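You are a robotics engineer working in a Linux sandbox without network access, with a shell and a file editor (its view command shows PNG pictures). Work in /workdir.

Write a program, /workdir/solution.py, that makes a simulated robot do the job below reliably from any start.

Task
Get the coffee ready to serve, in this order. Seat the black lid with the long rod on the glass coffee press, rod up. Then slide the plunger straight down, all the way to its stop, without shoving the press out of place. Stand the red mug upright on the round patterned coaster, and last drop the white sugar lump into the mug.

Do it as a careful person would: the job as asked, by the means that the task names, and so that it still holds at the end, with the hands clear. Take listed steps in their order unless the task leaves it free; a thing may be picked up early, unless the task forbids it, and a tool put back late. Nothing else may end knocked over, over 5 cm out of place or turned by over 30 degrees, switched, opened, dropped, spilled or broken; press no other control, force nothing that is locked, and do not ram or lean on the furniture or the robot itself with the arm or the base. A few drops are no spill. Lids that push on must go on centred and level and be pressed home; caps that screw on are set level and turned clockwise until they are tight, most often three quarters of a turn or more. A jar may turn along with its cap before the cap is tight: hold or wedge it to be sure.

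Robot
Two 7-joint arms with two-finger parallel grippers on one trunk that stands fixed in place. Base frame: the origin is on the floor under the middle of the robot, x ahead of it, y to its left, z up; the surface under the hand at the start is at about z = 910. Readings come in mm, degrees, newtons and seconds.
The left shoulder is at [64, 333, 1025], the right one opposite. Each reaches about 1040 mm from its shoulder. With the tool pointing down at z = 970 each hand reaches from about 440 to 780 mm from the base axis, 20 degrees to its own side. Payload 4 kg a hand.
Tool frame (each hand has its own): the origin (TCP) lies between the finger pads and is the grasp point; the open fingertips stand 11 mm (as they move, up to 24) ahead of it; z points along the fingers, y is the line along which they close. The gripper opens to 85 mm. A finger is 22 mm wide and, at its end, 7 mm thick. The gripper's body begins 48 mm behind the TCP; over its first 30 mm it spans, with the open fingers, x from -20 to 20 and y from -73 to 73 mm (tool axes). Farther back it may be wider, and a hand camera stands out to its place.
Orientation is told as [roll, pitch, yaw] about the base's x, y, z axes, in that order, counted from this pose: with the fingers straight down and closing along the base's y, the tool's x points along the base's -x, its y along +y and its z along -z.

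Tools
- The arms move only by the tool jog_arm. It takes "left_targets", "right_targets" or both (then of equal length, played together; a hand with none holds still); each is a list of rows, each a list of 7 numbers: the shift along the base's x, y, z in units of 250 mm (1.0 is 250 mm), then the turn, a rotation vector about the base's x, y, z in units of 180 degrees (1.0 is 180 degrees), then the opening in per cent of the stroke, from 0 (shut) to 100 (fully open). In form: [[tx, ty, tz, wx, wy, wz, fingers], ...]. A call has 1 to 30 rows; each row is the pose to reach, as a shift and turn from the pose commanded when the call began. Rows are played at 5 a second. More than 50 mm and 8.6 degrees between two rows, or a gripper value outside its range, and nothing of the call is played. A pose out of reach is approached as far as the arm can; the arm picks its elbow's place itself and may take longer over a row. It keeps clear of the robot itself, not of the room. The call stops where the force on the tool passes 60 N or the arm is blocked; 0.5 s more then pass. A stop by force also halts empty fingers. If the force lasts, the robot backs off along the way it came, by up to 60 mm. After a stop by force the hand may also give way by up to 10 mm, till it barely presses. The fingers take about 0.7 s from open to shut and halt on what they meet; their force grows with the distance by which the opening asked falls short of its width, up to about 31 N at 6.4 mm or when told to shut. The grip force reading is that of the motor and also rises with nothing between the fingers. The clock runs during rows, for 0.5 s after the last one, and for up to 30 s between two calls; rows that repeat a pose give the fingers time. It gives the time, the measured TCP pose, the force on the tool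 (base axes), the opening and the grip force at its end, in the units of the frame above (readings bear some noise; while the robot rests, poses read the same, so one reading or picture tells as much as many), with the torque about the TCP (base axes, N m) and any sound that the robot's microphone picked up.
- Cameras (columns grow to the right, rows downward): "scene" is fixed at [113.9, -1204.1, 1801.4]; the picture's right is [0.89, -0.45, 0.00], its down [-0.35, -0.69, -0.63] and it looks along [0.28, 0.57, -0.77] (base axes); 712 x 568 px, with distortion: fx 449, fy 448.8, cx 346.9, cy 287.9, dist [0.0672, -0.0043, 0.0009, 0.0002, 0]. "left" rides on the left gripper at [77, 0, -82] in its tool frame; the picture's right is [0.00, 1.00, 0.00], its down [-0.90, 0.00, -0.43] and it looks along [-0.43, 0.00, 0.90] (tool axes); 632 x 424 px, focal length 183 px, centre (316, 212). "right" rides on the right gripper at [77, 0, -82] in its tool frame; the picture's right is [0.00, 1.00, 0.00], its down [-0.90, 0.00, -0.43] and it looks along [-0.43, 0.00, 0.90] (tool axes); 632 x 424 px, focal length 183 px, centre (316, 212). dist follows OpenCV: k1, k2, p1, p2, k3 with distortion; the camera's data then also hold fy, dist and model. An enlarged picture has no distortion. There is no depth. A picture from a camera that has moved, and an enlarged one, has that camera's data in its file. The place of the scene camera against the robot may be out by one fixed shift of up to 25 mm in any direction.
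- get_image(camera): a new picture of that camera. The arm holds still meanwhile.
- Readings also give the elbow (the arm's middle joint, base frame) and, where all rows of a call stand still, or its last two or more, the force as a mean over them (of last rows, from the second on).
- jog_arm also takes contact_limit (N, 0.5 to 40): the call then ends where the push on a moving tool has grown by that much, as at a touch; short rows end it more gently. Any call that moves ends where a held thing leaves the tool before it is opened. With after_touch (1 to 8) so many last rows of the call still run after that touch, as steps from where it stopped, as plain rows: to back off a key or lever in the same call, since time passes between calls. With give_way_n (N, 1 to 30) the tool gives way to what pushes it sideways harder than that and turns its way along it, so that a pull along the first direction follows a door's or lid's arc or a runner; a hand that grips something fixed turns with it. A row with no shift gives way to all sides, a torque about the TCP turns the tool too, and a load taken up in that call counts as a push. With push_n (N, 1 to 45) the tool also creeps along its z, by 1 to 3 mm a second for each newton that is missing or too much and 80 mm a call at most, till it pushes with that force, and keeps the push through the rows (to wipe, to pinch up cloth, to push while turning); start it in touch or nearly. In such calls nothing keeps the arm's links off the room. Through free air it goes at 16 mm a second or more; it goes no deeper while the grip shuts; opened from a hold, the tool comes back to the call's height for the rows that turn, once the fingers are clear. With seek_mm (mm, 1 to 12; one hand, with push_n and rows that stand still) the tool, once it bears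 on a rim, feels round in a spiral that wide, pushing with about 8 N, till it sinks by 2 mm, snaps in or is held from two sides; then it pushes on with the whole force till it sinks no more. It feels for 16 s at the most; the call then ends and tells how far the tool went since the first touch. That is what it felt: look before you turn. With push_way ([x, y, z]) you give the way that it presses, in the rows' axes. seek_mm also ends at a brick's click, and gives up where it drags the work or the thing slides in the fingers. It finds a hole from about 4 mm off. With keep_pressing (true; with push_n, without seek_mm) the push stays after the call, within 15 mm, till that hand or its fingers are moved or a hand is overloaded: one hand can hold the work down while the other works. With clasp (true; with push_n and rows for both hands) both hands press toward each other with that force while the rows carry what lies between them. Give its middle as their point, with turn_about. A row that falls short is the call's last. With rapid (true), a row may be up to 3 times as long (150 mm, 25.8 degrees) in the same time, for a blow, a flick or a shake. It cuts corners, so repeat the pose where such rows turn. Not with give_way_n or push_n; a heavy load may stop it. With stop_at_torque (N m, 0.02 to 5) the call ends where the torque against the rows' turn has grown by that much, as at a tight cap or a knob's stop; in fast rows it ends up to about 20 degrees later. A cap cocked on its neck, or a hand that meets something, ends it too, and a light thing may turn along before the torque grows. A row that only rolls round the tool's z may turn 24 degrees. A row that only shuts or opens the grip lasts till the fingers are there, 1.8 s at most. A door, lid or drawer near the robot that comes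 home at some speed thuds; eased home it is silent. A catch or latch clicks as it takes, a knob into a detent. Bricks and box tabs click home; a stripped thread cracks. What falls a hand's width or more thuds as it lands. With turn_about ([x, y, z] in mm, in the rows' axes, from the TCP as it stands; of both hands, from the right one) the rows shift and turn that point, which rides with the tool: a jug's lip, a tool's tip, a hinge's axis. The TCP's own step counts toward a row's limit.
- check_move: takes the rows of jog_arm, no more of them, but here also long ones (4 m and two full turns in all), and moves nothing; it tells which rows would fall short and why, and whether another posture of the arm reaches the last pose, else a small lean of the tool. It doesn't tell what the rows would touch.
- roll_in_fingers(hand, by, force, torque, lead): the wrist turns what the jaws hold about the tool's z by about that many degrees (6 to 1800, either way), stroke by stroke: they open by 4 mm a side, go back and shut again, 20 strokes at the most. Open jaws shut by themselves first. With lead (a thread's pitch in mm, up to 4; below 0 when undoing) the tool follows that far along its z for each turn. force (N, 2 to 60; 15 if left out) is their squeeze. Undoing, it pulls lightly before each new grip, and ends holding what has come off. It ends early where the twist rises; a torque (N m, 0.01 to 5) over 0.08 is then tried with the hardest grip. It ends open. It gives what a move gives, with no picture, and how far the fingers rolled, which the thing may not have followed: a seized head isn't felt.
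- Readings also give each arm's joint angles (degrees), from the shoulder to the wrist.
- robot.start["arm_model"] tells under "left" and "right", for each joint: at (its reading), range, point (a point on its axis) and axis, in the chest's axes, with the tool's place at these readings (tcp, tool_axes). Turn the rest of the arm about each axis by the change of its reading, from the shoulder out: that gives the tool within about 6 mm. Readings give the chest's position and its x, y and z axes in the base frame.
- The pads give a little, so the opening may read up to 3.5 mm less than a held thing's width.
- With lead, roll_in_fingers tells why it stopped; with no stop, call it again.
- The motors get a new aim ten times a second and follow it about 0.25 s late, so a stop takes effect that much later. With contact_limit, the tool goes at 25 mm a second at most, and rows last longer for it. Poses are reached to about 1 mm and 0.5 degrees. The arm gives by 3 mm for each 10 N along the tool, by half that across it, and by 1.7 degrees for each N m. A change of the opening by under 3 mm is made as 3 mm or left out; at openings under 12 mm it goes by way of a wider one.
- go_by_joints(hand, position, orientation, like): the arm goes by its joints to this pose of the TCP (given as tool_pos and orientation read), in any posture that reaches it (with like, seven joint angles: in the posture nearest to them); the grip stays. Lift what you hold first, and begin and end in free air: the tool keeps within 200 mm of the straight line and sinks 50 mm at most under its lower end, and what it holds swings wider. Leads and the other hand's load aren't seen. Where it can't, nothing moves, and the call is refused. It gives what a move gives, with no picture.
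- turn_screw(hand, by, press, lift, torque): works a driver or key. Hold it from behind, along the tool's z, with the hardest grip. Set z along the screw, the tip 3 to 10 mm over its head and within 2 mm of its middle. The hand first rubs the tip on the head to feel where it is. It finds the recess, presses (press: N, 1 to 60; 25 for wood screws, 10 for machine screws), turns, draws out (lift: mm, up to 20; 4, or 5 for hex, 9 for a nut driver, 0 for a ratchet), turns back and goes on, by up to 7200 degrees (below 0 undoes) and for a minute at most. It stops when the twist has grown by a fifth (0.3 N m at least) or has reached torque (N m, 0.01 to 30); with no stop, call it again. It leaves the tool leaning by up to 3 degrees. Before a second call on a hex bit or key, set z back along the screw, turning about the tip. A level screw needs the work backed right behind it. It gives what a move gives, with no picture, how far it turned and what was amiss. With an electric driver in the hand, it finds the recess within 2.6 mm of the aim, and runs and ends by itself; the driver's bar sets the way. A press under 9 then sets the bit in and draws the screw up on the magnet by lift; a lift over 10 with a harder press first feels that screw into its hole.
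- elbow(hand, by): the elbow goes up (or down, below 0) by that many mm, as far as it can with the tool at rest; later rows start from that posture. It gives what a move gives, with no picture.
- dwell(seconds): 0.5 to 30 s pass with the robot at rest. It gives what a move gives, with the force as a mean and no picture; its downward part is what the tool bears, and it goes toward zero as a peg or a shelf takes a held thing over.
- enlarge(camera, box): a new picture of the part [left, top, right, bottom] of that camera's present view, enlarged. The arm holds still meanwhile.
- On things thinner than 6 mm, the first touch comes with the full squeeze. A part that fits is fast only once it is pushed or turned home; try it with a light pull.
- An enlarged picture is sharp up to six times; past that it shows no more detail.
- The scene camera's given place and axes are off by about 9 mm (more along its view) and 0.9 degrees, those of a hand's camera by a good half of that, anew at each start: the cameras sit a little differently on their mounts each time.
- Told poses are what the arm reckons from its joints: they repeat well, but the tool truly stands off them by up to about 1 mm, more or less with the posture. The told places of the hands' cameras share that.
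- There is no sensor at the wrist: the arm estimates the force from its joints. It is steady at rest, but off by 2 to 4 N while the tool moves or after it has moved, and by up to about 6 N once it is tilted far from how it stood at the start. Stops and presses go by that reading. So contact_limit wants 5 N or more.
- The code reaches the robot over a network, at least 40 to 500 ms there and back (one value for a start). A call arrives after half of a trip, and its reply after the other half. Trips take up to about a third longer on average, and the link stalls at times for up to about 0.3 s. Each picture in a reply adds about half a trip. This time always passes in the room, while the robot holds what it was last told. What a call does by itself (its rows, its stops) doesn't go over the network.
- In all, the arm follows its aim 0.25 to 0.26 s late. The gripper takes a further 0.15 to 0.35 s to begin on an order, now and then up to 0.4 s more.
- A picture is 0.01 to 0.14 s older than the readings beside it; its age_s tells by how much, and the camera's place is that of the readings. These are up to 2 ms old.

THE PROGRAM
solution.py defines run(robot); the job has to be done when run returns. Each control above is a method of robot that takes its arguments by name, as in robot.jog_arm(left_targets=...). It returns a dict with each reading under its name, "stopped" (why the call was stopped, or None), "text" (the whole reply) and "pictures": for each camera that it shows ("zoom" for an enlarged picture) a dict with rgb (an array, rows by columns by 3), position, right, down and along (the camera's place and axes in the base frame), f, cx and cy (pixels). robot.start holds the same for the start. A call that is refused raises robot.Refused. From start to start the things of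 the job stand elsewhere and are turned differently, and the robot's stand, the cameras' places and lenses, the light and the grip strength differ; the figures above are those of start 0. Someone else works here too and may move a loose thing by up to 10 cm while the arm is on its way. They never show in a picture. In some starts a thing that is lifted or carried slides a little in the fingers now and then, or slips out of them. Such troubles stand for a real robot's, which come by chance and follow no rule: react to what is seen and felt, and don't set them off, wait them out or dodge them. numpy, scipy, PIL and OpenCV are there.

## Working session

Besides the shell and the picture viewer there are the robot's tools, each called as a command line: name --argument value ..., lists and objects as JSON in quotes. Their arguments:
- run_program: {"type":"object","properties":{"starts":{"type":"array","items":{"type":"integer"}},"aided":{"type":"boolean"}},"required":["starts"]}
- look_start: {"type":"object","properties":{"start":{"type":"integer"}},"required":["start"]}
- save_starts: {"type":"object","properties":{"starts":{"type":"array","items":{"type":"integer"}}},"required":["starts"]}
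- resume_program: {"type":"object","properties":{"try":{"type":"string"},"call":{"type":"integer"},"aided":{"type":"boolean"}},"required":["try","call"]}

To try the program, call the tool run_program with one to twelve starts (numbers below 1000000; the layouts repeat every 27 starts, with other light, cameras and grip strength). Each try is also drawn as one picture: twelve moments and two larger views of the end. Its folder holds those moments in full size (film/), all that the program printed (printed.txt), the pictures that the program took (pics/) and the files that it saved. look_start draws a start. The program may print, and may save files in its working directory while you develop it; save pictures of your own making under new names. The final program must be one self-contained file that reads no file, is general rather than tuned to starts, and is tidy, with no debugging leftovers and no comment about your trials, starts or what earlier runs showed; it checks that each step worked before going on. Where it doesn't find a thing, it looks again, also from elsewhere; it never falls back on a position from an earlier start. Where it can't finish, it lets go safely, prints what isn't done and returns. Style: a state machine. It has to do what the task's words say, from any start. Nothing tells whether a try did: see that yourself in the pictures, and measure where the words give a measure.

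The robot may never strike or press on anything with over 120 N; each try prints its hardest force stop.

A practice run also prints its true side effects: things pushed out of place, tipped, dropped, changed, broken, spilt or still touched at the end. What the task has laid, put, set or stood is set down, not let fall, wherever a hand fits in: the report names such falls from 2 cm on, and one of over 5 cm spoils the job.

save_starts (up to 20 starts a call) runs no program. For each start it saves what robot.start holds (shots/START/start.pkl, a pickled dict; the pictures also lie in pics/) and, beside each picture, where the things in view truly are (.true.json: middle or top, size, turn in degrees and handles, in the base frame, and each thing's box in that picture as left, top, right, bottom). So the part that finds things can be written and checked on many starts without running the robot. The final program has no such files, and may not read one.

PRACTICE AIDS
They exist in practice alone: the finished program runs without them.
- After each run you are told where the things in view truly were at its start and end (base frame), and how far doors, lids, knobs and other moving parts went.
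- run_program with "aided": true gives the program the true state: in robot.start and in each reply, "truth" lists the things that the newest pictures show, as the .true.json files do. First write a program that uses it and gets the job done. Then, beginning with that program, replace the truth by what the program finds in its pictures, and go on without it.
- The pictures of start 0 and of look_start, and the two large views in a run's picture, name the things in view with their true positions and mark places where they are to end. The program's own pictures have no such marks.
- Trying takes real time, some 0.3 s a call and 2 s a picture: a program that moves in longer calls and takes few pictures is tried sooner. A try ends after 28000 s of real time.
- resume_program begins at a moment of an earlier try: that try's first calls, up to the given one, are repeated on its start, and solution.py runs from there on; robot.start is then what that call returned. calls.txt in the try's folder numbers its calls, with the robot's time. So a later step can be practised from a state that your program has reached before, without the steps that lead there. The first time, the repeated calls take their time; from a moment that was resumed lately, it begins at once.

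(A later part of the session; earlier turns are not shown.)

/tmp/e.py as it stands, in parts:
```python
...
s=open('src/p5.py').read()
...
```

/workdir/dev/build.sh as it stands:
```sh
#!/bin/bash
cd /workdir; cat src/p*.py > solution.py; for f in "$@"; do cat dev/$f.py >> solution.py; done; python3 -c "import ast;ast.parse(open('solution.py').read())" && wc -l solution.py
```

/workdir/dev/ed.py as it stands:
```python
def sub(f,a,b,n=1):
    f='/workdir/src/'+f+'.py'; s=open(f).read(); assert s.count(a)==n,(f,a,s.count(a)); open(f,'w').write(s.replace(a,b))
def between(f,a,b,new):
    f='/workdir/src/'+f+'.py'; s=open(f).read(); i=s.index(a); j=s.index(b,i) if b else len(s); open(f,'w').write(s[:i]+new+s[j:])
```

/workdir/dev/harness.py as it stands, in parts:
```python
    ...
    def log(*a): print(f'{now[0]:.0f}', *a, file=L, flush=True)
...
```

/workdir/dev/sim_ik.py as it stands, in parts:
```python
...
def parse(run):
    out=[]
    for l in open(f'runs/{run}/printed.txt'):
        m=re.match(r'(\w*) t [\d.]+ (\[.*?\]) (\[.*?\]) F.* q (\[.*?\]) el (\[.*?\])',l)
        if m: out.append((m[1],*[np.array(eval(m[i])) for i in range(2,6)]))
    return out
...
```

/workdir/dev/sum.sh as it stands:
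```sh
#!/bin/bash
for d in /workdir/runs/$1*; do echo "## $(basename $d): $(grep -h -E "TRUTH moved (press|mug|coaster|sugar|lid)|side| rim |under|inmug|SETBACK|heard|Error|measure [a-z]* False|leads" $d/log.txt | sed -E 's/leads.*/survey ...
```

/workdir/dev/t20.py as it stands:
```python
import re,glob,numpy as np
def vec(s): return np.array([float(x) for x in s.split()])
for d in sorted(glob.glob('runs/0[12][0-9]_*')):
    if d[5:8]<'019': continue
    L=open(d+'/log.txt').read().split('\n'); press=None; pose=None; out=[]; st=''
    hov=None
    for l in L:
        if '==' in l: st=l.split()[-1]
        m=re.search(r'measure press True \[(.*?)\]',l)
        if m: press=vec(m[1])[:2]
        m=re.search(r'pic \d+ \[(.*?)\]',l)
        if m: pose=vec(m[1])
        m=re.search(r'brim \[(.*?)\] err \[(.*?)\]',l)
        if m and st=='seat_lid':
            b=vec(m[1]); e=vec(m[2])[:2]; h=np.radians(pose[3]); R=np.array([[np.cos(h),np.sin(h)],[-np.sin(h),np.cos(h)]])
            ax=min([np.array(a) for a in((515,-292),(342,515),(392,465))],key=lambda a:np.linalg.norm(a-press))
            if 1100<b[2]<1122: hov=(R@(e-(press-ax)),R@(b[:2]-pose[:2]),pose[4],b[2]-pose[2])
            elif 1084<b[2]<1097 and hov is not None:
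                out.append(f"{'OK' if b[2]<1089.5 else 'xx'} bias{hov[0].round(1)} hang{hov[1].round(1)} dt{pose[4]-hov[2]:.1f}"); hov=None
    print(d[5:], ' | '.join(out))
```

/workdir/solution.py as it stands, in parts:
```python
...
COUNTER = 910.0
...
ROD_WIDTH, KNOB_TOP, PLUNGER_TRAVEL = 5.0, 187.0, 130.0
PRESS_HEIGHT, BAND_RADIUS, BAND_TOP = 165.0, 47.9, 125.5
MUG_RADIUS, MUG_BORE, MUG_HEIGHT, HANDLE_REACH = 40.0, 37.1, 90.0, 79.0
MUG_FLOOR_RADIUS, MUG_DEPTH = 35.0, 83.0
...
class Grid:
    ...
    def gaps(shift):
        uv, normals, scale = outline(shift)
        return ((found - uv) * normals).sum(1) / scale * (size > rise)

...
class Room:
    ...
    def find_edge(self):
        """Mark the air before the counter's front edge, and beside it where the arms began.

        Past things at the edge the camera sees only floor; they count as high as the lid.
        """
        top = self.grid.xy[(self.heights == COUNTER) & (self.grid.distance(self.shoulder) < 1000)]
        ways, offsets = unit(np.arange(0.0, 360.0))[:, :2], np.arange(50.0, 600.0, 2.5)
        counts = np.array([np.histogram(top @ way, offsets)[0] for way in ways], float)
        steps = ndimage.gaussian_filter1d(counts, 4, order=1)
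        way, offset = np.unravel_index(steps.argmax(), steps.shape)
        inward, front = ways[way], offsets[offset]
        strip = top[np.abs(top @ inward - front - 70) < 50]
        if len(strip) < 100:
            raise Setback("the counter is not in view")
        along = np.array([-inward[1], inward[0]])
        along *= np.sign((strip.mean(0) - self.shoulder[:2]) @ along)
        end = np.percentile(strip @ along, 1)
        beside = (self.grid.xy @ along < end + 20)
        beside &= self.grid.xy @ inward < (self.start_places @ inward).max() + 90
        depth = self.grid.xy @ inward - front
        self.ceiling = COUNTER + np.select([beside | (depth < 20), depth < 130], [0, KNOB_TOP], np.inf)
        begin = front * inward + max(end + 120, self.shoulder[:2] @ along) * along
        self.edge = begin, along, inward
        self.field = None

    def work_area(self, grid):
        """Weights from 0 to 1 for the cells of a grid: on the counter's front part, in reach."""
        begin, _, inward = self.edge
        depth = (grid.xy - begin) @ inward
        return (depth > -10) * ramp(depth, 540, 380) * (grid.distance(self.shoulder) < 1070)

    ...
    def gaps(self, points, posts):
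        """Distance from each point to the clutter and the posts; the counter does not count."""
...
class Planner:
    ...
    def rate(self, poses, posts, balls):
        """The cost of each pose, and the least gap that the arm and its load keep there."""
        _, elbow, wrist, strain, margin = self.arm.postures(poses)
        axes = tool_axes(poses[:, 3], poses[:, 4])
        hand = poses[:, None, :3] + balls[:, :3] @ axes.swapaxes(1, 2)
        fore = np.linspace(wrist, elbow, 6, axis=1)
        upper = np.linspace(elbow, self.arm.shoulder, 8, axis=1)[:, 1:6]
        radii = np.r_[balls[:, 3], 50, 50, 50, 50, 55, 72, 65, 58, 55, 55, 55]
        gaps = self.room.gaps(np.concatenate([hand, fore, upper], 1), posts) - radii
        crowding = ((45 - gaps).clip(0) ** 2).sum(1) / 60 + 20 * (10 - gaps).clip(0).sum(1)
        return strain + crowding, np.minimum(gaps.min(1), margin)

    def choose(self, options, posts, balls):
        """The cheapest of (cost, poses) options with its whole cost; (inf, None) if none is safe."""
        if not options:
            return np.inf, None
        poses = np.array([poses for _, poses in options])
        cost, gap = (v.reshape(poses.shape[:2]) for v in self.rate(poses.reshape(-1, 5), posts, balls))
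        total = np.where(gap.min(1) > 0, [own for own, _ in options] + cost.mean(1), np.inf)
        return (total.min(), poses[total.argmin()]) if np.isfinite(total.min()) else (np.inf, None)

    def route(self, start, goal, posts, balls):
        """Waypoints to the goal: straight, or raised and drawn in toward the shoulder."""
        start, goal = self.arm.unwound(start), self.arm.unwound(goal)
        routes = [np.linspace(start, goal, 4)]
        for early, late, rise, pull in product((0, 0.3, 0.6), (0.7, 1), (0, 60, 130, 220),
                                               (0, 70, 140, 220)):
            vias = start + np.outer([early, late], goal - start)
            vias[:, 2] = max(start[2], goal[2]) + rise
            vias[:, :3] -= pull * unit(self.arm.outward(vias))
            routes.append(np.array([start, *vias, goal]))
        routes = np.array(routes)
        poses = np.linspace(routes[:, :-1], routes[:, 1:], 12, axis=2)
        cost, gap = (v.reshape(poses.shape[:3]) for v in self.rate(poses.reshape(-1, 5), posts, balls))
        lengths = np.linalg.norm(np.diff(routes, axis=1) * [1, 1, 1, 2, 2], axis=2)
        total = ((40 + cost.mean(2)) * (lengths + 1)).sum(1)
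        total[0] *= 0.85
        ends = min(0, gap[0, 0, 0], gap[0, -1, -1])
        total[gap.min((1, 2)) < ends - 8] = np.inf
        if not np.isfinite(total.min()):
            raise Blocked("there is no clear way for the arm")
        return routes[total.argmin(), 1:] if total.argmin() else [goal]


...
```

run_program --starts '[53,56,60,70,73,75,77,80]' --aided true

```text
start 53: the program ran to its end; ended at 229 s after 134 calls; force stops 0; side effects: none; picture: runs/026_start53/film.png
truly, at the start (base frame, mm): cafetiere lid middle [570.0, 433.0, 930.0], turned -1.0 degrees; cafetiere middle [371.0, 477.0, 992.0], turned 150.0 degrees; cafetiere plunger middle [570.0, 433.0, 1002.0], slid to 0.5 (shut 0.0, open 130.0); mug middle [738.0, 502.0, 955.0], turned -67.0 degrees; coaster middle [930.0, 399.0, 913.0], turned 107.0 degrees; sugar lump middle [718.0, 293.0, 916.0], turned 176.0 degrees; pepper mill head middle [342.0, 588.0, 1144.0], turned to 0.0 degrees (shut 0.0, open 360.0); radio volume knob middle [301.0, 686.0, 1206.0], turned to 0.0 degrees (shut 0.0, open 140.0); pepper mill middle [342.0, 588.0, 1012.0], turned 0.0 degrees; radio tuning knob middle [363.0, 686.0, 1206.0], turned to 0.0 degrees (shut 0.0, open 180.0); spice jar middle [293.0, 550.0, 952.0], turned 0.0 degrees; radio middle [332.0, 730.0, 1235.0], turned 0.0 degrees; spice jar middle [462.0, 580.0, 975.0], turned 0.0 degrees; oil bottle middle [527.0, 550.0, 1005.0], turned 0.0 degrees; recipe tin lid middle [357.0, 735.0, 1098.0], turned 0.0 degrees; vinegar bottle middle [602.0, 550.0, 1042.0], turned 0.0 degrees
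truly, at the end (base frame, mm): cafetiere lid middle [392.0, 465.0, 1083.0], turned 29.0 degrees; cafetiere middle [371.0, 477.0, 992.0], turned 150.0 degrees; mug middle [913.0, 389.0, 961.0], turned -150.0 degrees; coaster middle [930.0, 399.0, 913.0], turned 107.0 degrees; sugar lump middle [946.0, 406.0, 930.0], turned -150.0 degrees; vinegar bottle middle [602.0, 550.0, 1042.0], turned 0.0 degrees; cooking spoon middle [867.0, 626.0, 1053.0], turned -178.0 degrees; oil bottle middle [527.0, 550.0, 1005.0], turned 0.0 degrees; cooking spoon middle [864.0, 651.0, 1049.0], turned 177.0 degrees; sauce bottle middle [587.0, 650.0, 1020.0], turned 0.0 degrees; spice jar middle [462.0, 580.0, 975.0], turned 0.0 degrees; utensil crock middle [892.0, 650.0, 995.0], turned 0.0 degrees; cooking spoon middle [919.0, 665.0, 1051.0], turned 0.0 degrees; pan drawer middle [812.0, 444.0, 777.0], slid to 0.0 (shut 0.0, open 400.0); ale flagon middle [669.0, 728.0, 1049.0], turned -12.0 degrees
truly, parts that move: cafetiere plunger slides from 0 (shut) to 130 (open) mm: 0.5 at the start, 0.4 to 130 on the way, 130 at the end; pepper mill head turns from 0 (shut) to 360 (open) degrees: 0 at the start, 0 to 0 on the way, 0 at the end; radio volume knob turns from 0 (shut) to 140 (open) degrees: 0 at the start, 0 to 0 on the way, 0 at the end; radio tuning knob turns from 0 (shut) to 180 (open) degrees: 0 at the start, 0 to 0 on the way, 0 at the end; pan drawer slides from 0 (shut) to 400 (open) mm: 0 at the start, 0 to 0 on the way, 0 at the end; narrow drawer slides from 0 (shut) to 400 (open) mm: 0 at the start, 0 to 0 on the way, 0 at the end
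The coffee is ready.

start 56: the program ran to its end; ended at 222 s after 136 calls; force stops 0; side effects: none; picture: runs/026_start56/film.png
truly, at the start (base frame, mm): cafetiere lid middle [373.0, -305.0, 930.0], turned 170.0 degrees; cafetiere middle [527.0, -271.0, 992.0], turned 60.0 degrees; cafetiere plunger middle [373.0, -305.0, 1002.0], slid to 0.5 (shut 0.0, open 130.0); mug middle [558.0, -694.0, 955.0], turned 168.0 degrees; coaster middle [519.0, -911.0, 913.0], turned 59.0 degrees; sugar lump middle [404.0, -719.0, 916.0], turned 62.0 degrees; vinegar bottle middle [600.0, -502.0, 1042.0], turned -90.0 degrees; pepper mill head middle [638.0, -242.0, 1144.0], turned to 0.0 degrees (shut 0.0, open 360.0); oil bottle middle [600.0, -427.0, 1005.0], turned -90.0 degrees; spice jar middle [600.0, -193.0, 952.0], turned -90.0 degrees; spice jar middle [630.0, -362.0, 975.0], turned -90.0 degrees; pepper mill middle [638.0, -242.0, 1012.0], turned -90.0 degrees; radio volume knob middle [736.0, -201.0, 1206.0], turned to 0.0 degrees (shut 0.0, open 140.0); sauce bottle middle [700.0, -487.0, 1020.0], turned -90.0 degrees; radio tuning knob middle [736.0, -263.0, 1206.0], turned to 0.0 degrees (shut 0.0, open 180.0); radio middle [780.0, -232.0, 1235.0], turned -90.0 degrees
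truly, at the end (base frame, mm): cafetiere lid middle [514.0, -293.0, 1083.0], turned -178.0 degrees; cafetiere middle [527.0, -271.0, 992.0], turned 60.0 degrees; cafetiere plunger middle [514.0, -293.0, 1026.0], slid to 130.0 (shut 0.0, open 130.0); mug middle [505.0, -906.0, 961.0], turned 155.0 degrees; coaster middle [520.0, -912.0, 913.0], turned 60.0 degrees; sugar lump middle [534.0, -918.0, 930.0], turned 3.0 degrees; cooking spoon middle [676.0, -767.0, 1053.0], turned 92.0 degrees; cooking spoon middle [701.0, -764.0, 1049.0], turned 87.0 degrees; vinegar bottle middle [600.0, -502.0, 1042.0], turned -90.0 degrees; cooking spoon middle [715.0, -819.0, 1051.0], turned -90.0 degrees; utensil crock middle [700.0, -792.0, 995.0], turned -90.0 degrees; pan drawer middle [494.0, -712.0, 777.0], slid to 0.0 (shut 0.0, open 400.0); oil bottle middle [600.0, -427.0, 1005.0], turned -90.0 degrees; sauce bottle middle [700.0, -487.0, 1020.0], turned -90.0 degrees
truly, parts that move: cafetiere plunger slides from 0 (shut) to 130 (open) mm: 0.5 at the start, 0.5 to 130 on the way, 130 at the end; pepper mill head turns from 0 (shut) to 360 (open) degrees: 0 at the start, 0 to 0 on the way, 0 at the end; radio volume knob turns from 0 (shut) to 140 (open) degrees: 0 at the start, 0 to 0 on the way, 0 at the end; radio tuning knob turns from 0 (shut) to 180 (open) degrees: 0 at the start, 0 to 0 on the way, 0 at the end; pan drawer slides from 0 (shut) to 400 (open) mm: 0 at the start, 0 to 0 on the way, 0 at the end; narrow drawer slides from 0 (shut) to 400 (open) mm: 0 at the start, 0 to 0 on the way, 0 at the end
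The coffee is ready.

start 60: the program ran to its end; ended at 373 s after 227 calls; force stops 0; side effects: none; picture: runs/026_start60/film.png
truly, at the start (base frame, mm): cafetiere lid middle [471.0, 367.0, 930.0], turned 57.0 degrees; cafetiere middle [321.0, 527.0, 992.0], turned 150.0 degrees; cafetiere plunger middle [471.0, 367.0, 1002.0], slid to 0.5 (shut 0.0, open 130.0); mug middle [689.0, 383.0, 955.0], turned 145.0 degrees; coaster middle [885.0, 464.0, 913.0], turned 101.0 degrees; sugar lump middle [651.0, 526.0, 916.0], turned -132.0 degrees; pepper mill head middle [292.0, 638.0, 1144.0], turned to 0.0 degrees (shut 0.0, open 360.0); pepper mill middle [292.0, 638.0, 1012.0], turned 0.0 degrees; spice jar middle [243.0, 600.0, 952.0], turned 0.0 degrees; oil bottle middle [477.0, 600.0, 1005.0], turned 0.0 degrees; spice jar middle [412.0, 630.0, 975.0], turned 0.0 degrees; radio tuning knob middle [313.0, 736.0, 1206.0], turned to 0.0 degrees (shut 0.0, open 180.0); vinegar bottle middle [552.0, 600.0, 1042.0], turned 0.0 degrees; radio volume knob middle [251.0, 736.0, 1206.0], turned to 0.0 degrees (shut 0.0, open 140.0); radio middle [282.0, 780.0, 1235.0], turned 0.0 degrees
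truly, at the end (base frame, mm): cafetiere lid middle [342.0, 515.0, 1083.0], turned 72.0 degrees; cafetiere middle [321.0, 527.0, 992.0], turned 150.0 degrees; cafetiere plunger middle [342.0, 515.0, 1026.0], slid to 130.0 (shut 0.0, open 130.0); mug middle [869.0, 473.0, 961.0], turned 150.0 degrees; coaster middle [885.0, 464.0, 913.0], turned 101.0 degrees; sugar lump middle [891.0, 469.0, 928.0], turned 178.0 degrees; vinegar bottle middle [552.0, 600.0, 1042.0], turned 0.0 degrees; cooking spoon middle [817.0, 677.0, 1053.0], turned -178.0 degrees; cooking spoon middle [814.0, 702.0, 1049.0], turned 177.0 degrees; oil bottle middle [477.0, 600.0, 1005.0], turned 0.0 degrees; sauce bottle middle [537.0, 700.0, 1020.0], turned 0.0 degrees; utensil crock middle [842.0, 700.0, 995.0], turned 0.0 degrees; cooking spoon middle [869.0, 716.0, 1051.0], turned 0.0 degrees; spice jar middle [412.0, 630.0, 975.0], turned 0.0 degrees; pan drawer middle [762.0, 494.0, 777.0], slid to 0.0 (shut 0.0, open 400.0); ale flagon middle [619.0, 779.0, 1049.0], turned -12.0 degrees
truly, parts that move: cafetiere plunger slides from 0 (shut) to 130 (open) mm: 0.5 at the start, 0.5 to 130 on the way, 130 at the end; pepper mill head turns from 0 (shut) to 360 (open) degrees: 0 at the start, 0 to 0 on the way, 0 at the end; radio tuning knob turns from 0 (shut) to 180 (open) degrees: 0 at the start, 0 to 0 on the way, 0 at the end; radio volume knob turns from 0 (shut) to 140 (open) degrees: 0 at the start, 0 to 0 on the way, 0 at the end; pan drawer slides from 0 (shut) to 400 (open) mm: 0 at the start, 0 to 0 on the way, 0 at the end; narrow drawer slides from 0 (shut) to 400 (open) mm: 0 at the start, 0 to 0 on the way, 0 at the end
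Could not seat the lid on the press: the lid has shifted in the fingers
Could not seat the lid on the press: the lid has shifted in the fingers
Could not pick up the mug: a move was stopped: stopped in row 8 (left hand): the held thing left the tool; the commanded pose is now the measured one
The coffee is ready.

start 70: the program ran to its end; ended at 254 s after 149 calls; force stops 0; side effects: none; picture: runs/026_start70/film.png
truly, at the start (base frame, mm): cafetiere lid middle [470.0, -518.0, 930.0], turned -134.0 degrees; cafetiere middle [527.0, -271.0, 992.0], turned 60.0 degrees; cafetiere plunger middle [470.0, -518.0, 1002.0], slid to 0.5 (shut 0.0, open 130.0); mug middle [501.0, -828.0, 955.0], turned -25.0 degrees; coaster middle [344.0, -823.0, 913.0], turned -168.0 degrees; sugar lump middle [436.0, -635.0, 916.0], turned -94.0 degrees; pepper mill head middle [638.0, -242.0, 1144.0], turned to 0.0 degrees (shut 0.0, open 360.0); vinegar bottle middle [600.0, -502.0, 1042.0], turned -90.0 degrees; oil bottle middle [600.0, -427.0, 1005.0], turned -90.0 degrees; spice jar middle [600.0, -193.0, 952.0], turned -90.0 degrees; pepper mill middle [638.0, -242.0, 1012.0], turned -90.0 degrees; spice jar middle [630.0, -362.0, 975.0], turned -90.0 degrees; radio volume knob middle [736.0, -201.0, 1206.0], turned to 0.0 degrees (shut 0.0, open 140.0); radio tuning knob middle [736.0, -263.0, 1206.0], turned to 0.0 degrees (shut 0.0, open 180.0); sauce bottle middle [700.0, -487.0, 1020.0], turned -90.0 degrees
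truly, at the end (base frame, mm): cafetiere lid middle [514.0, -291.0, 1083.0], turned -85.0 degrees; cafetiere middle [527.0, -271.0, 992.0], turned 60.0 degrees; cafetiere plunger middle [514.0, -291.0, 1026.0], slid to 130.0 (shut 0.0, open 130.0); mug middle [355.0, -837.0, 961.0], turned -49.0 degrees; coaster middle [344.0, -823.0, 913.0], turned -168.0 degrees; sugar lump middle [336.0, -820.0, 930.0], turned -154.0 degrees; vinegar bottle middle [600.0, -502.0, 1042.0], turned -90.0 degrees
truly, parts that move: cafetiere plunger slides from 0 (shut) to 130 (open) mm: 0.5 at the start, 0.4 to 130 on the way, 130 at the end; pepper mill head turns from 0 (shut) to 360 (open) degrees: 0 at the start, 0 to 0 on the way, 0 at the end; radio volume knob turns from 0 (shut) to 140 (open) degrees: 0 at the start, 0 to 0 on the way, 0 at the end; radio tuning knob turns from 0 (shut) to 180 (open) degrees: 0 at the start, 0 to 0 on the way, 0 at the end; pan drawer slides from 0 (shut) to 400 (open) mm: 0 at the start, 0 to 0 on the way, 0 at the end; narrow drawer slides from 0 (shut) to 400 (open) mm: 0 at the start, 0 to 0 on the way, 0 at the end
Could not stand the mug on the coaster: a move was stopped: stopped in row 7 (right hand): the held thing left the tool; the commanded pose is now the measured one
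The coffee is ready.

start 73: the program ran to its end; ended at 266 s after 146 calls; force stops 0; side effects: none; picture: runs/026_start73/film.png
truly, at the start (base frame, mm): cafetiere lid middle [536.0, 270.0, 930.0], turned -177.0 degrees; cafetiere middle [371.0, 477.0, 992.0], turned 150.0 degrees; cafetiere plunger middle [536.0, 270.0, 1002.0], slid to 0.5 (shut 0.0, open 130.0); mug middle [781.0, 345.0, 955.0], turned 176.0 degrees; coaster middle [754.0, 505.0, 913.0], turned -24.0 degrees; sugar lump middle [911.0, 282.0, 916.0], turned -81.0 degrees; pepper mill head middle [342.0, 588.0, 1144.0], turned to 0.0 degrees (shut 0.0, open 360.0); radio volume knob middle [301.0, 686.0, 1206.0], turned to 0.0 degrees (shut 0.0, open 140.0); radio tuning knob middle [363.0, 686.0, 1206.0], turned to 0.0 degrees (shut 0.0, open 180.0); pepper mill middle [342.0, 588.0, 1012.0], turned 0.0 degrees; spice jar middle [293.0, 550.0, 952.0], turned 0.0 degrees; radio middle [332.0, 730.0, 1235.0], turned 0.0 degrees; spice jar middle [462.0, 580.0, 975.0], turned 0.0 degrees; recipe tin lid middle [357.0, 735.0, 1098.0], turned 0.0 degrees; oil bottle middle [527.0, 550.0, 1005.0], turned 0.0 degrees; vinegar bottle middle [602.0, 550.0, 1042.0], turned 0.0 degrees
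truly, at the end (base frame, mm): cafetiere lid middle [392.0, 466.0, 1083.0], turned -67.0 degrees; cafetiere middle [371.0, 477.0, 992.0], turned 150.0 degrees; cafetiere plunger middle [392.0, 466.0, 1026.0], slid to 130.0 (shut 0.0, open 130.0); mug middle [738.0, 499.0, 961.0], turned -158.0 degrees; coaster middle [754.0, 505.0, 913.0], turned -24.0 degrees; sugar lump middle [744.0, 513.0, 928.0], turned -159.0 degrees; vinegar bottle middle [602.0, 550.0, 1042.0], turned 0.0 degrees; oil bottle middle [527.0, 550.0, 1005.0], turned 0.0 degrees; pepper mill head middle [342.0, 588.0, 1144.0], turned to 0.0 degrees (shut 0.0, open 360.0); spice jar middle [462.0, 580.0, 975.0], turned 0.0 degrees; sauce bottle middle [587.0, 650.0, 1020.0], turned 0.0 degrees; pepper mill middle [342.0, 588.0, 1012.0], turned 0.0 degrees; radio tuning knob middle [363.0, 686.0, 1206.0], turned to 0.0 degrees (shut 0.0, open 180.0); cooking spoon middle [867.0, 626.0, 1053.0], turned -178.0 degrees; oil bottle middle [512.0, 720.0, 1055.0], turned 0.0 degrees; cooking spoon middle [865.0, 651.0, 1049.0], turned 177.0 degrees
truly, parts that move: cafetiere plunger slides from 0 (shut) to 130 (open) mm: 0.5 at the start, 0.4 to 130 on the way, 130 at the end; pepper mill head turns from 0 (shut) to 360 (open) degrees: 0 at the start, 0 to 0 on the way, 0 at the end; radio volume knob turns from 0 (shut) to 140 (open) degrees: 0 at the start, 0 to 0 on the way, 0 at the end; radio tuning knob turns from 0 (shut) to 180 (open) degrees: 0 at the start, 0 to 0 on the way, 0 at the end; pan drawer slides from 0 (shut) to 400 (open) mm: 0 at the start, 0 to 0 on the way, 0 at the end; narrow drawer slides from 0 (shut) to 400 (open) mm: 0 at the start, 0 to 0 on the way, 0 at the end;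 radio socket switch turns from 0 (shut) to 50 (open) degrees: 50 at the start, 50 to 50 on the way, 50 at the end
The coffee is ready.

start 75: the program ran to its end; ended at 227 s after 134 calls; force stops 0; side effects: none; picture: runs/026_start75/film.png
truly, at the start (base frame, mm): cafetiere lid middle [490.0, -487.0, 930.0], turned -96.0 degrees; cafetiere middle [527.0, -271.0, 992.0], turned 60.0 degrees; cafetiere plunger middle [490.0, -487.0, 1002.0], slid to 0.5 (shut 0.0, open 130.0); mug middle [533.0, -651.0, 955.0], turned -146.0 degrees; coaster middle [410.0, -966.0, 913.0], turned 38.0 degrees; sugar lump middle [306.0, -754.0, 916.0], turned -139.0 degrees; pepper mill head middle [638.0, -242.0, 1144.0], turned to 0.0 degrees (shut 0.0, open 360.0); vinegar bottle middle [600.0, -502.0, 1042.0], turned -90.0 degrees; oil bottle middle [600.0, -427.0, 1005.0], turned -90.0 degrees; spice jar middle [600.0, -193.0, 952.0], turned -90.0 degrees; pepper mill middle [638.0, -242.0, 1012.0], turned -90.0 degrees; spice jar middle [630.0, -362.0, 975.0], turned -90.0 degrees; radio volume knob middle [736.0, -201.0, 1206.0], turned to 0.0 degrees (shut 0.0, open 140.0); radio tuning knob middle [736.0, -263.0, 1206.0], turned to 0.0 degrees (shut 0.0, open 180.0); sauce bottle middle [700.0, -487.0, 1020.0], turned -90.0 degrees
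truly, at the end (base frame, mm): cafetiere lid middle [515.0, -293.0, 1083.0], turned -52.0 degrees; cafetiere middle [527.0, -271.0, 992.0], turned 60.0 degrees; cafetiere plunger middle [515.0, -293.0, 1026.0], slid to 130.0 (shut 0.0, open 130.0); mug middle [393.0, -958.0, 961.0], turned 153.0 degrees; coaster middle [410.0, -966.0, 913.0], turned 38.0 degrees; sugar lump middle [418.0, -982.0, 928.0], turned -151.0 degrees; cooking spoon middle [676.0, -767.0, 1053.0], turned 92.0 degrees; cooking spoon middle [701.0, -764.0, 1049.0], turned 87.0 degrees; cooking spoon middle [715.0, -819.0, 1051.0], turned -90.0 degrees; vinegar bottle middle [600.0, -502.0, 1042.0], turned -90.0 degrees; utensil crock middle [700.0, -792.0, 995.0], turned -90.0 degrees; pan drawer middle [494.0, -712.0, 777.0], slid to 0.0 (shut 0.0, open 400.0)
truly, parts that move: cafetiere plunger slides from 0 (shut) to 130 (open) mm: 0.5 at the start, 0.5 to 130 on the way, 130 at the end; pepper mill head turns from 0 (shut) to 360 (open) degrees: 0 at the start, 0 to 0 on the way, 0 at the end; radio volume knob turns from 0 (shut) to 140 (open) degrees: 0 at the start, 0 to 0 on the way, 0 at the end; radio tuning knob turns from 0 (shut) to 180 (open) degrees: 0 at the start, 0 to 0 on the way, 0 at the end; pan drawer slides from 0 (shut) to 400 (open) mm: 0 at the start, 0 to 0 on the way, 0 at the end; narrow drawer slides from 0 (shut) to 400 (open) mm: 0 at the start, 0 to 0 on the way, 0 at the end; baking drawer slides from 0 (shut) to 400 (open) mm: 0 at the start, 0 to 0 on the way, 0 at the end
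The coffee is ready.

start 77: the program ran to its end; ended at 277 s after 150 calls; force stops 0; side effects: none; picture: runs/026_start77/film.png
truly, at the start (base frame, mm): cafetiere lid middle [496.0, 351.0, 930.0], turned -163.0 degrees; cafetiere middle [321.0, 477.0, 992.0], turned 150.0 degrees; cafetiere plunger middle [496.0, 351.0, 1002.0], slid to 0.5 (shut 0.0, open 130.0); mug middle [652.0, 333.0, 955.0], turned -43.0 degrees; coaster middle [804.0, 304.0, 913.0], turned 49.0 degrees; sugar lump middle [670.0, 489.0, 916.0], turned -84.0 degrees; pepper mill head middle [292.0, 588.0, 1144.0], turned to 0.0 degrees (shut 0.0, open 360.0); radio tuning knob middle [313.0, 686.0, 1206.0], turned to 0.0 degrees (shut 0.0, open 180.0); pepper mill middle [292.0, 588.0, 1012.0], turned 0.0 degrees; radio volume knob middle [251.0, 686.0, 1206.0], turned to 0.0 degrees (shut 0.0, open 140.0); spice jar middle [412.0, 580.0, 975.0], turned 0.0 degrees; oil bottle middle [477.0, 550.0, 1005.0], turned 0.0 degrees; spice jar middle [243.0, 550.0, 952.0], turned 0.0 degrees; radio middle [282.0, 730.0, 1235.0], turned 0.0 degrees; vinegar bottle middle [552.0, 550.0, 1042.0], turned 0.0 degrees; recipe tin lid middle [307.0, 735.0, 1098.0], turned 0.0 degrees
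truly, at the end (base frame, mm): cafetiere lid middle [341.0, 465.0, 1083.0], turned -65.0 degrees; cafetiere middle [321.0, 477.0, 992.0], turned 150.0 degrees; cafetiere plunger middle [341.0, 465.0, 1026.0], slid to 130.0 (shut 0.0, open 130.0); mug middle [819.0, 291.0, 961.0], turned -43.0 degrees; coaster middle [804.0, 304.0, 913.0], turned 49.0 degrees; sugar lump middle [818.0, 306.0, 928.0], turned -137.0 degrees; vinegar bottle middle [552.0, 550.0, 1042.0], turned 0.0 degrees; oil bottle middle [477.0, 550.0, 1005.0], turned 0.0 degrees; spice jar middle [412.0, 580.0, 975.0], turned 0.0 degrees; cooking spoon middle [817.0, 626.0, 1053.0], turned -178.0 degrees; sauce bottle middle [537.0, 650.0, 1020.0], turned 0.0 degrees; pepper mill head middle [292.0, 588.0, 1144.0], turned to 0.0 degrees (shut 0.0, open 360.0); cooking spoon middle [815.0, 651.0, 1049.0], turned 177.0 degrees; pepper mill middle [292.0, 588.0, 1012.0], turned 0.0 degrees; ale flagon middle [619.0, 728.0, 1049.0], turned -12.0 degrees
truly, parts that move: cafetiere plunger slides from 0 (shut) to 130 (open) mm: 0.5 at the start, 0.4 to 130 on the way, 130 at the end; pepper mill head turns from 0 (shut) to 360 (open) degrees: 0 at the start, 0 to 0 on the way, 0 at the end; radio tuning knob turns from 0 (shut) to 180 (open) degrees: 0 at the start, 0 to 0 on the way, 0 at the end; radio volume knob turns from 0 (shut) to 140 (open) degrees: 0 at the start, 0 to 0 on the way, 0 at the end; pan drawer slides from 0 (shut) to 400 (open) mm: 0 at the start, 0 to 0 on the way, 0 at the end; narrow drawer slides from 0 (shut) to 400 (open) mm: 0 at the start, 0 to 0 on the way, 0 at the end
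Could not pick up the mug: the mug is not between the fingers
The coffee is ready.

start 80: the program ran to its end; ended at 253 s after 160 calls; force stops 0; side effects: none; picture: runs/026_start80/film.png
truly, at the start (base frame, mm): cafetiere lid middle [570.0, 433.0, 930.0], turned -1.0 degrees; cafetiere middle [371.0, 477.0, 992.0], turned 150.0 degrees; cafetiere plunger middle [570.0, 433.0, 1002.0], slid to 0.5 (shut 0.0, open 130.0); mug middle [738.0, 502.0, 955.0], turned -67.0 degrees; coaster middle [930.0, 399.0, 913.0], turned 107.0 degrees; sugar lump middle [718.0, 293.0, 916.0], turned 176.0 degrees; pepper mill head middle [342.0, 588.0, 1144.0], turned to 0.0 degrees (shut 0.0, open 360.0); pepper mill middle [342.0, 588.0, 1012.0], turned 0.0 degrees; spice jar middle [293.0, 550.0, 952.0], turned 0.0 degrees; radio volume knob middle [301.0, 686.0, 1206.0], turned to 0.0 degrees (shut 0.0, open 140.0); radio tuning knob middle [363.0, 686.0, 1206.0], turned to 0.0 degrees (shut 0.0, open 180.0); spice jar middle [462.0, 580.0, 975.0], turned 0.0 degrees; oil bottle middle [527.0, 550.0, 1005.0], turned 0.0 degrees; radio middle [332.0, 730.0, 1235.0], turned 0.0 degrees; vinegar bottle middle [602.0, 550.0, 1042.0], turned 0.0 degrees; recipe tin lid middle [357.0, 735.0, 1098.0], turned 0.0 degrees
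truly, at the end (base frame, mm): cafetiere lid middle [393.0, 467.0, 1083.0], turned 16.0 degrees; cafetiere middle [371.0, 477.0, 992.0], turned 150.0 degrees; cafetiere plunger middle [393.0, 467.0, 1026.0], slid to 130.0 (shut 0.0, open 130.0); mug middle [916.0, 388.0, 961.0], turned -143.0 degrees; coaster middle [930.0, 399.0, 913.0], turned 107.0 degrees; sugar lump middle [942.0, 403.0, 930.0], turned -142.0 degrees; vinegar bottle middle [602.0, 550.0, 1042.0], turned 0.0 degrees; cooking spoon middle [867.0, 626.0, 1053.0], turned -178.0 degrees; oil bottle middle [527.0, 550.0, 1005.0], turned 0.0 degrees; cooking spoon middle [864.0, 651.0, 1049.0], turned 177.0 degrees; sauce bottle middle [587.0, 650.0, 1020.0], turned 0.0 degrees; spice jar middle [462.0, 580.0, 975.0], turned 0.0 degrees; utensil crock middle [892.0, 650.0, 995.0], turned 0.0 degrees; cooking spoon middle [919.0, 665.0, 1051.0], turned 0.0 degrees; pan drawer middle [812.0, 444.0, 777.0], slid to 0.0 (shut 0.0, open 400.0); ale flagon middle [669.0, 728.0, 1049.0], turned -12.0 degrees
truly, parts that move: cafetiere plunger slides from 0 (shut) to 130 (open) mm: 0.5 at the start, 0.5 to 130 on the way, 130 at the end; pepper mill head turns from 0 (shut) to 360 (open) degrees: 0 at the start, 0 to 0 on the way, 0 at the end; radio volume knob turns from 0 (shut) to 140 (open) degrees: 0 at the start, 0 to 0 on the way, 0 at the end; radio tuning knob turns from 0 (shut) to 180 (open) degrees: 0 at the start, 0 to 0 on the way, 0 at the end; pan drawer slides from 0 (shut) to 400 (open) mm: 0 at the start, 0 to 0 on the way, 0 at the end; narrow drawer slides from 0 (shut) to 400 (open) mm: 0 at the start, 0 to 0 on the way, 0 at the end
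Could not pick up the lid: the lid is not between the fingers
The coffee is ready.
```

```bash
cd /workdir && dev/sum.sh 026 30; python3 dev/t20.py | sed -E 's/ +/ /g' | grep ^026 | cut -c1-200; echo; awk '/== place_mug/,/== check_mug/' runs/026_start70/log.txt | sed -E 's/ q \[.*\]//; s/ +/ /g' | cut -c1-150 | head -32; echo; grep -B12 -A6 SETBACK runs/026_start80/log.txt | sed -E 's/ q \[.*\]//; s/ +/ /g' | cut -c1-150
```

```text
## 026_start53: survey|under 0.81 1.0|rim 0.99 0.2|rim 0.88 0.3|under 0.83 0.5|inmug True off 5|
## 026_start56: survey|side [0.22, -0.02, 0.0]|under 0.76 2.0|rim 1.0 0.3|rim 1.0 0.2|under 0.76 1.8|inmug True off 5|
## 026_start60: survey|SETBACK the lid has shifted in the fingers|SETBACK a move was stopped: stopped in row 8 (left hand): the held|under 0.87 0.7|rim 0.99 0.3|rim 0.89 0.3|under 0.87 0.7|inmug True off 5|
## 026_start70: survey|SETBACK a move was stopped: stopped in row 7 (right hand): the hel|under 1.0 1.5|rim 0.88 0.3|rim 0.86 0.2|under 1.0 1.5|inmug True off 5|
## 026_start73: survey|under 0.87 0.7|measure sugar False|rim 0.95 0.2|rim 0.9 0.1|under 0.87 0.5|inmug True off 6|
## 026_start75: survey|under 0.89 1.2|rim 0.91 0.3|rim 0.85 0.1|under 0.89 0.9|inmug True off 3|
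## 026_start77: survey|MOVED mug [637.7 346.3 955. ] -> [687.3 324.8 955. ]|SETBACK the mug is not between the fingers|under 1.0 0.5|rim 1.0 0.4|under 1.0 0.2|inmug True off 1|
## 026_start80: survey|MOVED lid [570. 433. 930.] -> [591. 454. 930.]|SETBACK the lid is not between the fingers|under 0.68 0.2|rim 1.0 0.4|rim 0.9 0.4|under 0.77 0.2|inmug True off 4|
026_start53 OK bias[ 0.1 -0.1] hang[-2.1 0.5] dt0.0
026_start56 xx bias[-0.1 -0.3] hang[0.1 0.4] dt0.2 | OK bias[0.5 0.5] hang[-3.8 0.3] dt0.0
026_start60 OK bias[-0.8 -0.8] hang[-0.3 0.3] dt0.0
026_start70 OK bias[0.3 0.3] hang[-2.8 -0.6] dt0.0
026_start73 OK bias[-0.5 -0.1] hang[-0.3 0.3] dt0.0
026_start75 OK bias[0.1 0.4] hang[0.7 0.2] dt-0.1
026_start77 OK bias[-10.2 -48.7] hang[0. 0.2] dt0.0
026_start80 OK bias[-0.5 0.1] hang[-0.8 -0.1] dt0.0

155 == place_mug
155 route [ 277.4 -706.7 1026. -60.3 35.9]
158 jog [ 399.3 -772.9 1026.1] F [-0. -3. 2.] w 5.1 stopped in row 7 (right hand): the held thing left the tool; the commanded pose is now the measure
158 SETBACK a move was stopped: stopped in row 7 (right hand): the held thing left the tool; the commanded pose is now the measured one
158 == recover
160 jog [ 399.3 -772.8 1025.9] F [-1. -2. 2.] w 85.1 
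163 jog [ 399.5 -772.7 1126.2] F [ 0. -2. 3.] w 85.1 
163 == pick_mug
163 route [ 378.4 -744.3 1093.6 -52.6 25. ]
165 jog [ 377.7 -744.5 1093.6] F [-1. -1. 2.] w 85.1 
165 pic 32 [ 377.7 -744.5 1093.6 -52.7 25.1] f183 q0.97
165 measure mug True [ 450.1 -785.6 910. ] err [ 2.4 -1.6]
165 route [ 450.1 -785.6 1053.7 -49.5 36. ]
167 jog [ 450. -785.5 1053.5] F [-1. -1. 3.] w 85.1 
167 pic 33 [ 450. -785.5 1053.5 -49.6 35.8] f183 q0.97
167 measure mug True [ 449.3 -785. 910. ] err [ 1.7 -1. ]
169 jog [ 449.5 -785.2 1031.7] F [-0. -2. 4.] w 85.1 
173 jog [ 449.8 -784.9 986.5] F [-2. -1. 2.] w 85.1 8 
173 pic 34 [ 449.8 -784.9 986.5 -49.7 35.8] f183 q0.97
175 jog [ 449.6 -784.9 986.7] F [-2. -1. 2.] w 81.1 
177 jog [ 449.6 -785. 1025.7] F [-0. -2. -1.] w 81.1 
177 == place_mug
177 route [ 277.5 -706.9 1026. -60.3 35.8]
181 jog [ 277.9 -707. 1025.9] F [ 1. -2. -1.] w 81.1 
181 pic 35 [ 277.9 -707. 1025.9 -60.3 36.1] f183 q0.97
181 measure coaster True [ 343.9 -823.5 910. ] err [-0.1 -0.5]
181 route [ 343.9 -823.5 1026. -60.3 35.8]
185 jog [ 343.7 -823.6 1025.4] F [-0. -0. -2.] w 81.1 
185 pic 36 [ 343.7 -823.6 1025.4 -60.3 36. ] f183 q0.97
187 jog [ 344.7 -823. 1004.6] F [ 0. -2. -1.] w 81.1 
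189 jog [ 343.6 -823.8 992.8] F [-1. -1. -1.] w 81.1 7 stopped in row 5 (right hand): the force on the tool changed by as much as was asked; the comma
191 jog [ 343.6 -823.8 992.8] F [-1. -1. 1.] w 85.1 

60 pic 12 [ 570. 432.8 1122.6 71.4 35.3] f183 q0.89
60 pic 13 [ 570. 432.8 1122.6 71.4 35.3] f798 q0.89
60 brim [569.8 433.4 927.7] err [-0.2 0.4 0.7] lid-press [177.8 -31.8 -62. ]
60 measure lid True [569.8 433.4 910. ] err [-0.2 0.4]
62 jog [ 569.6 433.1 1112.9] F [-2. 2. 1.] w 85.3 
64 jog [ 569.9 433.8 1067.9] F [1. 1. 1.] w 85.3 
64 TRUTH moved lid [570. 433. 930.] -> [591. 454. 930.]
64 TRUTH moved rod [ 570. 433. 1002.] -> [ 591. 454. 1002.]
67 jog [ 569.8 433.3 1022.9] F [0. 2. 1.] w 85.3 8 
67 pic 14 [ 569.8 433.3 1022.9 71.4 35.3] f183 q0.89
67 pic 15 [ 569.8 433.3 1022.9 71.4 35.3] f537 q0.89
67 brim None err None lid-press [198.8 -10.8 -62. ]
67 SETBACK the lid is not between the fingers
67 == recover
69 jog [ 569.8 433.3 1023. ] F [0. 2. 1.] w 85.3 
72 jog [ 569.8 433.3 1123.1] F [ 2. 1. -3.] w 85.3 
72 == pick_lid
72 route [ 552.6 382.9 1121.3 71.2 15. ]
74 jog [ 552.7 383.1 1121.5] F [-0. 3. -1.] w 85.3 
```

```bash
cd /workdir && cat > dev/t21.py <<'E'
import re,glob,sys,numpy as np
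def vec(s): return np.array([float(x) for x in s.split()])
for d in sorted(glob.glob('runs/0*_*')):
    if d[5:8]<sys.argv[1]: continue
    L=open(d+'/log.txt').read().split('\n'); st=''; D={}; press=None
    for l in L:
        if '==' in l: st=l.split()[-1]
        m=re.search(r'measure press True \[(.*?)\]',l)
        if m: press=vec(m[1])
        m=re.search(r'(jog|go_) \[(.*?)\].* w ([0-9.]+)',l)
        if m and st in('seat_lid','place_mug','drop_sugar') and float(m[3])<83:
            p=vec(m[2]); dep=p[0]-265 if press[1]<0 else p[1]-(press[1]-250)
            D[st]=min(D.get(st,999),round(dep))
    print(d[5:],*D.values(),end=' | ')
E
python3 dev/t21.py 022
```

```text
022_start13 107 194 144 | 022_start14 187 64 65 | 022_start18 111 178 233 | 022_start19 91 152 127 | 022_start20 86 225 241 | 022_start24 90 91 133 | 023_start43 185 14 77 | 023_start48 187 88 116 | 023_start49 167 46 63 | 023_start50 161 88 88 | 023_start53 187 146 108 | 023_start54 141 15 9 | 023_start55 120 | 023_start56 110 177 222 | 024_start49 170 44 62 | 024_start53 217 184 131 | 024_start55 111 53 54 | 024_start56 126 172 221 | 024_start57 165 101 127 | 024_start59 188 154 153 | 024_start60 132 148 188 | 024_start64 99 124 146 | 025_start49 170 44 62 | 025_start53 186 184 132 | 025_start55 130 55 55 | 025_start56 125 172 221 | 025_start59 188 153 172 | 025_start60 161 152 189 | 026_start53 186 184 155 | 026_start56 126 171 224 | 026_start60 162 155 190 | 026_start70 187 13 78 | 026_start73 84 150 126 | 026_start75 188 85 115 | 026_start77 153 89 89 | 026_start80 217 184 114 | 
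```

View /workdir/runs/026_start70/film.png

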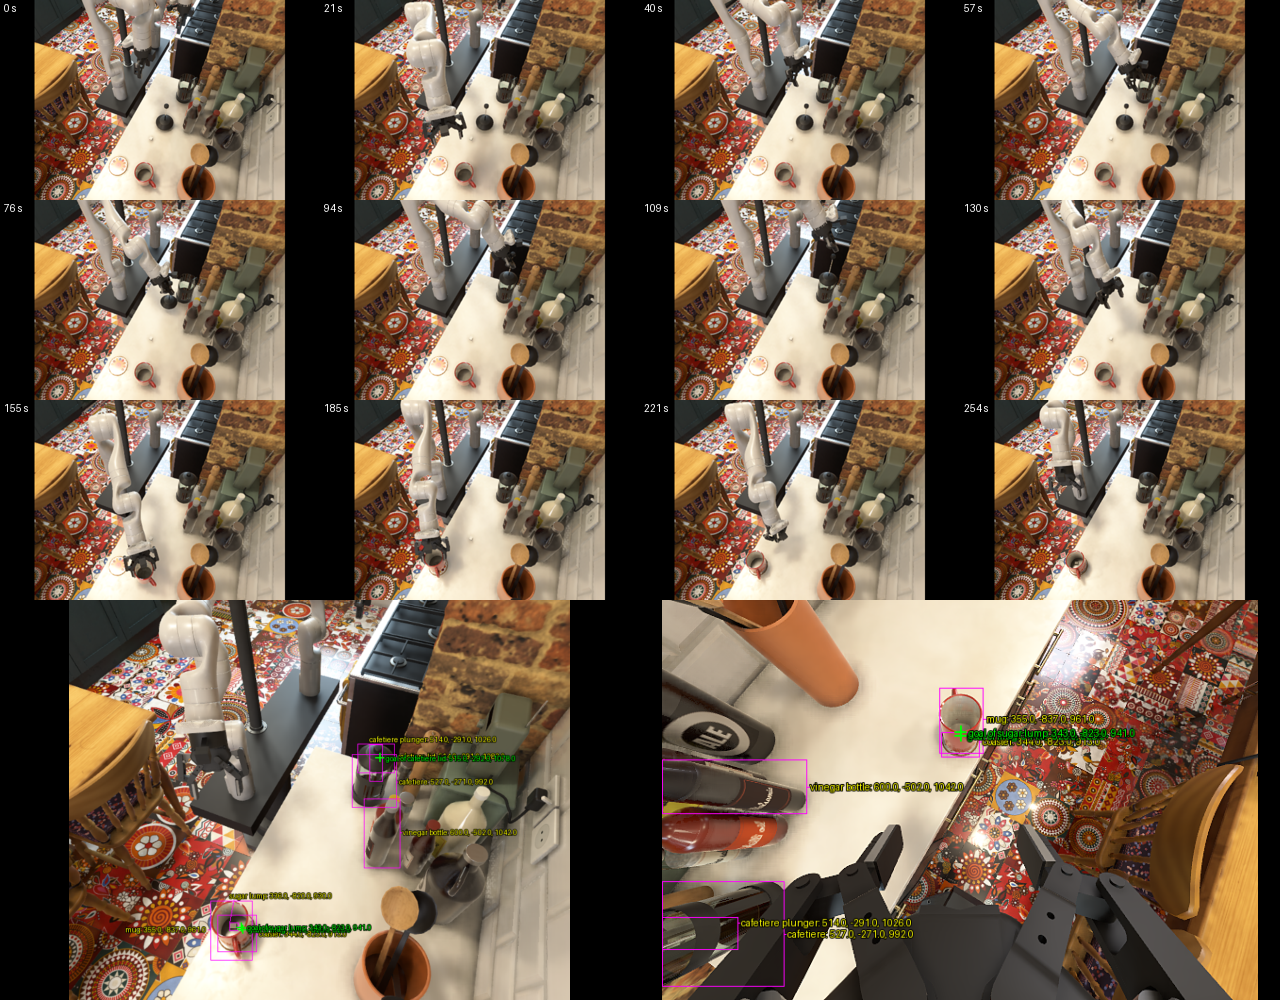

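```bash
cd /workdir && cat > /tmp/e.py <<'E'
exec(open('dev/ed.py').read())
sub('p4','''    def work_area(self, grid):
        """Weights from 0 to 1 for the cells of a grid: on the counter's front part, in reach."""
        begin, _, inward = self.edge
        depth = (grid.xy - begin) @ inward
''','''    def depth(self, places):
        """How far places lie behind the counter's front edge."""
        begin, _, inward = self.edge
        return (places[..., :2] - begin) @ inward

    def work_area(self, grid):
        """Weights from 0 to 1 for the cells of a grid: on the counter's front part, in reach."""
        depth = self.depth(grid.xy)
''')
sub('p4','''        depth = self.grid.xy @ inward - front
        self.ceiling = COUNTER + np.select([beside | (depth < 20), depth < 130], [0, KNOB_TOP], np.inf)
        begin = front * inward + max(end + 120, self.shoulder[:2] @ along) * along
        self.edge = begin, along, inward
''','''        begin = front * inward + max(end + 120, self.shoulder[:2] @ along) * along
        self.edge = begin, along, inward
        depth = self.depth(self.grid.xy)
        clear = beside | (depth < 20)
        self.ceiling = COUNTER + np.select([clear, depth < 130], [0, KNOB_TOP], np.inf)
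''')
sub('p4','''        return strain + crowding, np.minimum(gaps.min(1), margin)
''','''        # What the shut fingers carry is best kept over the counter, lest it fall to the floor.
        overhang = (75 - self.room.depth(poses)).clip(0) * 0.6 if self.arm.asked == 0 else 0
        return strain + crowding + overhang, np.minimum(gaps.min(1), margin)
''')
sub('p4','''        """The cost of each pose, and the least gap that the arm and its load keep there."""
        _, elbow''','''        """The cost of each pose, and the least gap that the arm and its load keep there."""
        shape, poses = poses.shape[:-1], poses.reshape(-1, 5)
        _, elbow''')
sub('p4','''        return strain + crowding + overhang, np.minimum(gaps.min(1), margin)
''','''        cost, gap = strain + crowding + overhang, np.minimum(gaps.min(1), margin)
        return cost.reshape(shape), gap.reshape(shape)
''')
sub('p4','''"""The cheapest of (cost, poses) options with its whole cost; (inf, None) if none is safe."""''','''"""The cheapest of (cost, poses) options at its whole cost; (inf, None) if none is safe."""''')
sub('p4','cost, gap = (v.reshape(poses.shape[:2]) for v in self.rate(poses.reshape(-1, 5), posts, balls))','cost, gap = self.rate(poses, posts, balls)')
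sub('p4','cost, gap = (v.reshape(poses.shape[:3]) for v in self.rate(poses.reshape(-1, 5), posts, balls))','cost, gap = self.rate(poses, posts, balls)')
sub('p1','MUG_RADIUS, MUG_BORE, MUG_HEIGHT, HANDLE_REACH = 40.0, 37.1, 90.0, 79.0','MUG_RADIUS, MUG_BORE, MUG_HEIGHT = 40.0, 37.1, 90.0')
E
python3 /tmp/e.py; dev/build.sh; awk 'length>100{print FILENAME": "FNR}' src/*.py; python3 - <<'E'
import ast,re,collections
s=open('/workdir/solution.py').read()
t=ast.parse(s); names=collections.Counter(re.findall(r'[A-Za-z_]\w*',s))
defs=set()
for n in ast.walk(t):
    if isinstance(n,(ast.FunctionDef,ast.ClassDef)): defs.add(n.name)
    if isinstance(n,ast.Name) and isinstance(n.ctx,ast.Store): defs.add(n.id)
    if isinstance(n,ast.Attribute) and isinstance(n.ctx,ast.Store): defs.add(n.attr)
    if isinstance(n,ast.arg): defs.add(n.arg)
print([d for d in defs if names[d]<2])
E
dev/build.sh harness
```

```text
1496 solution.py
['place_mug', 'measure_mug', 'seat_lid', 'drop_sugar', 'measure_sugar', 'pick_sugar', 'check_sugar', 'plunge', 'measure_press', 'pick_mug', 'pick_lid', 'measure_coaster', 'get_ready', 'check_mug']
1550 solution.py
```

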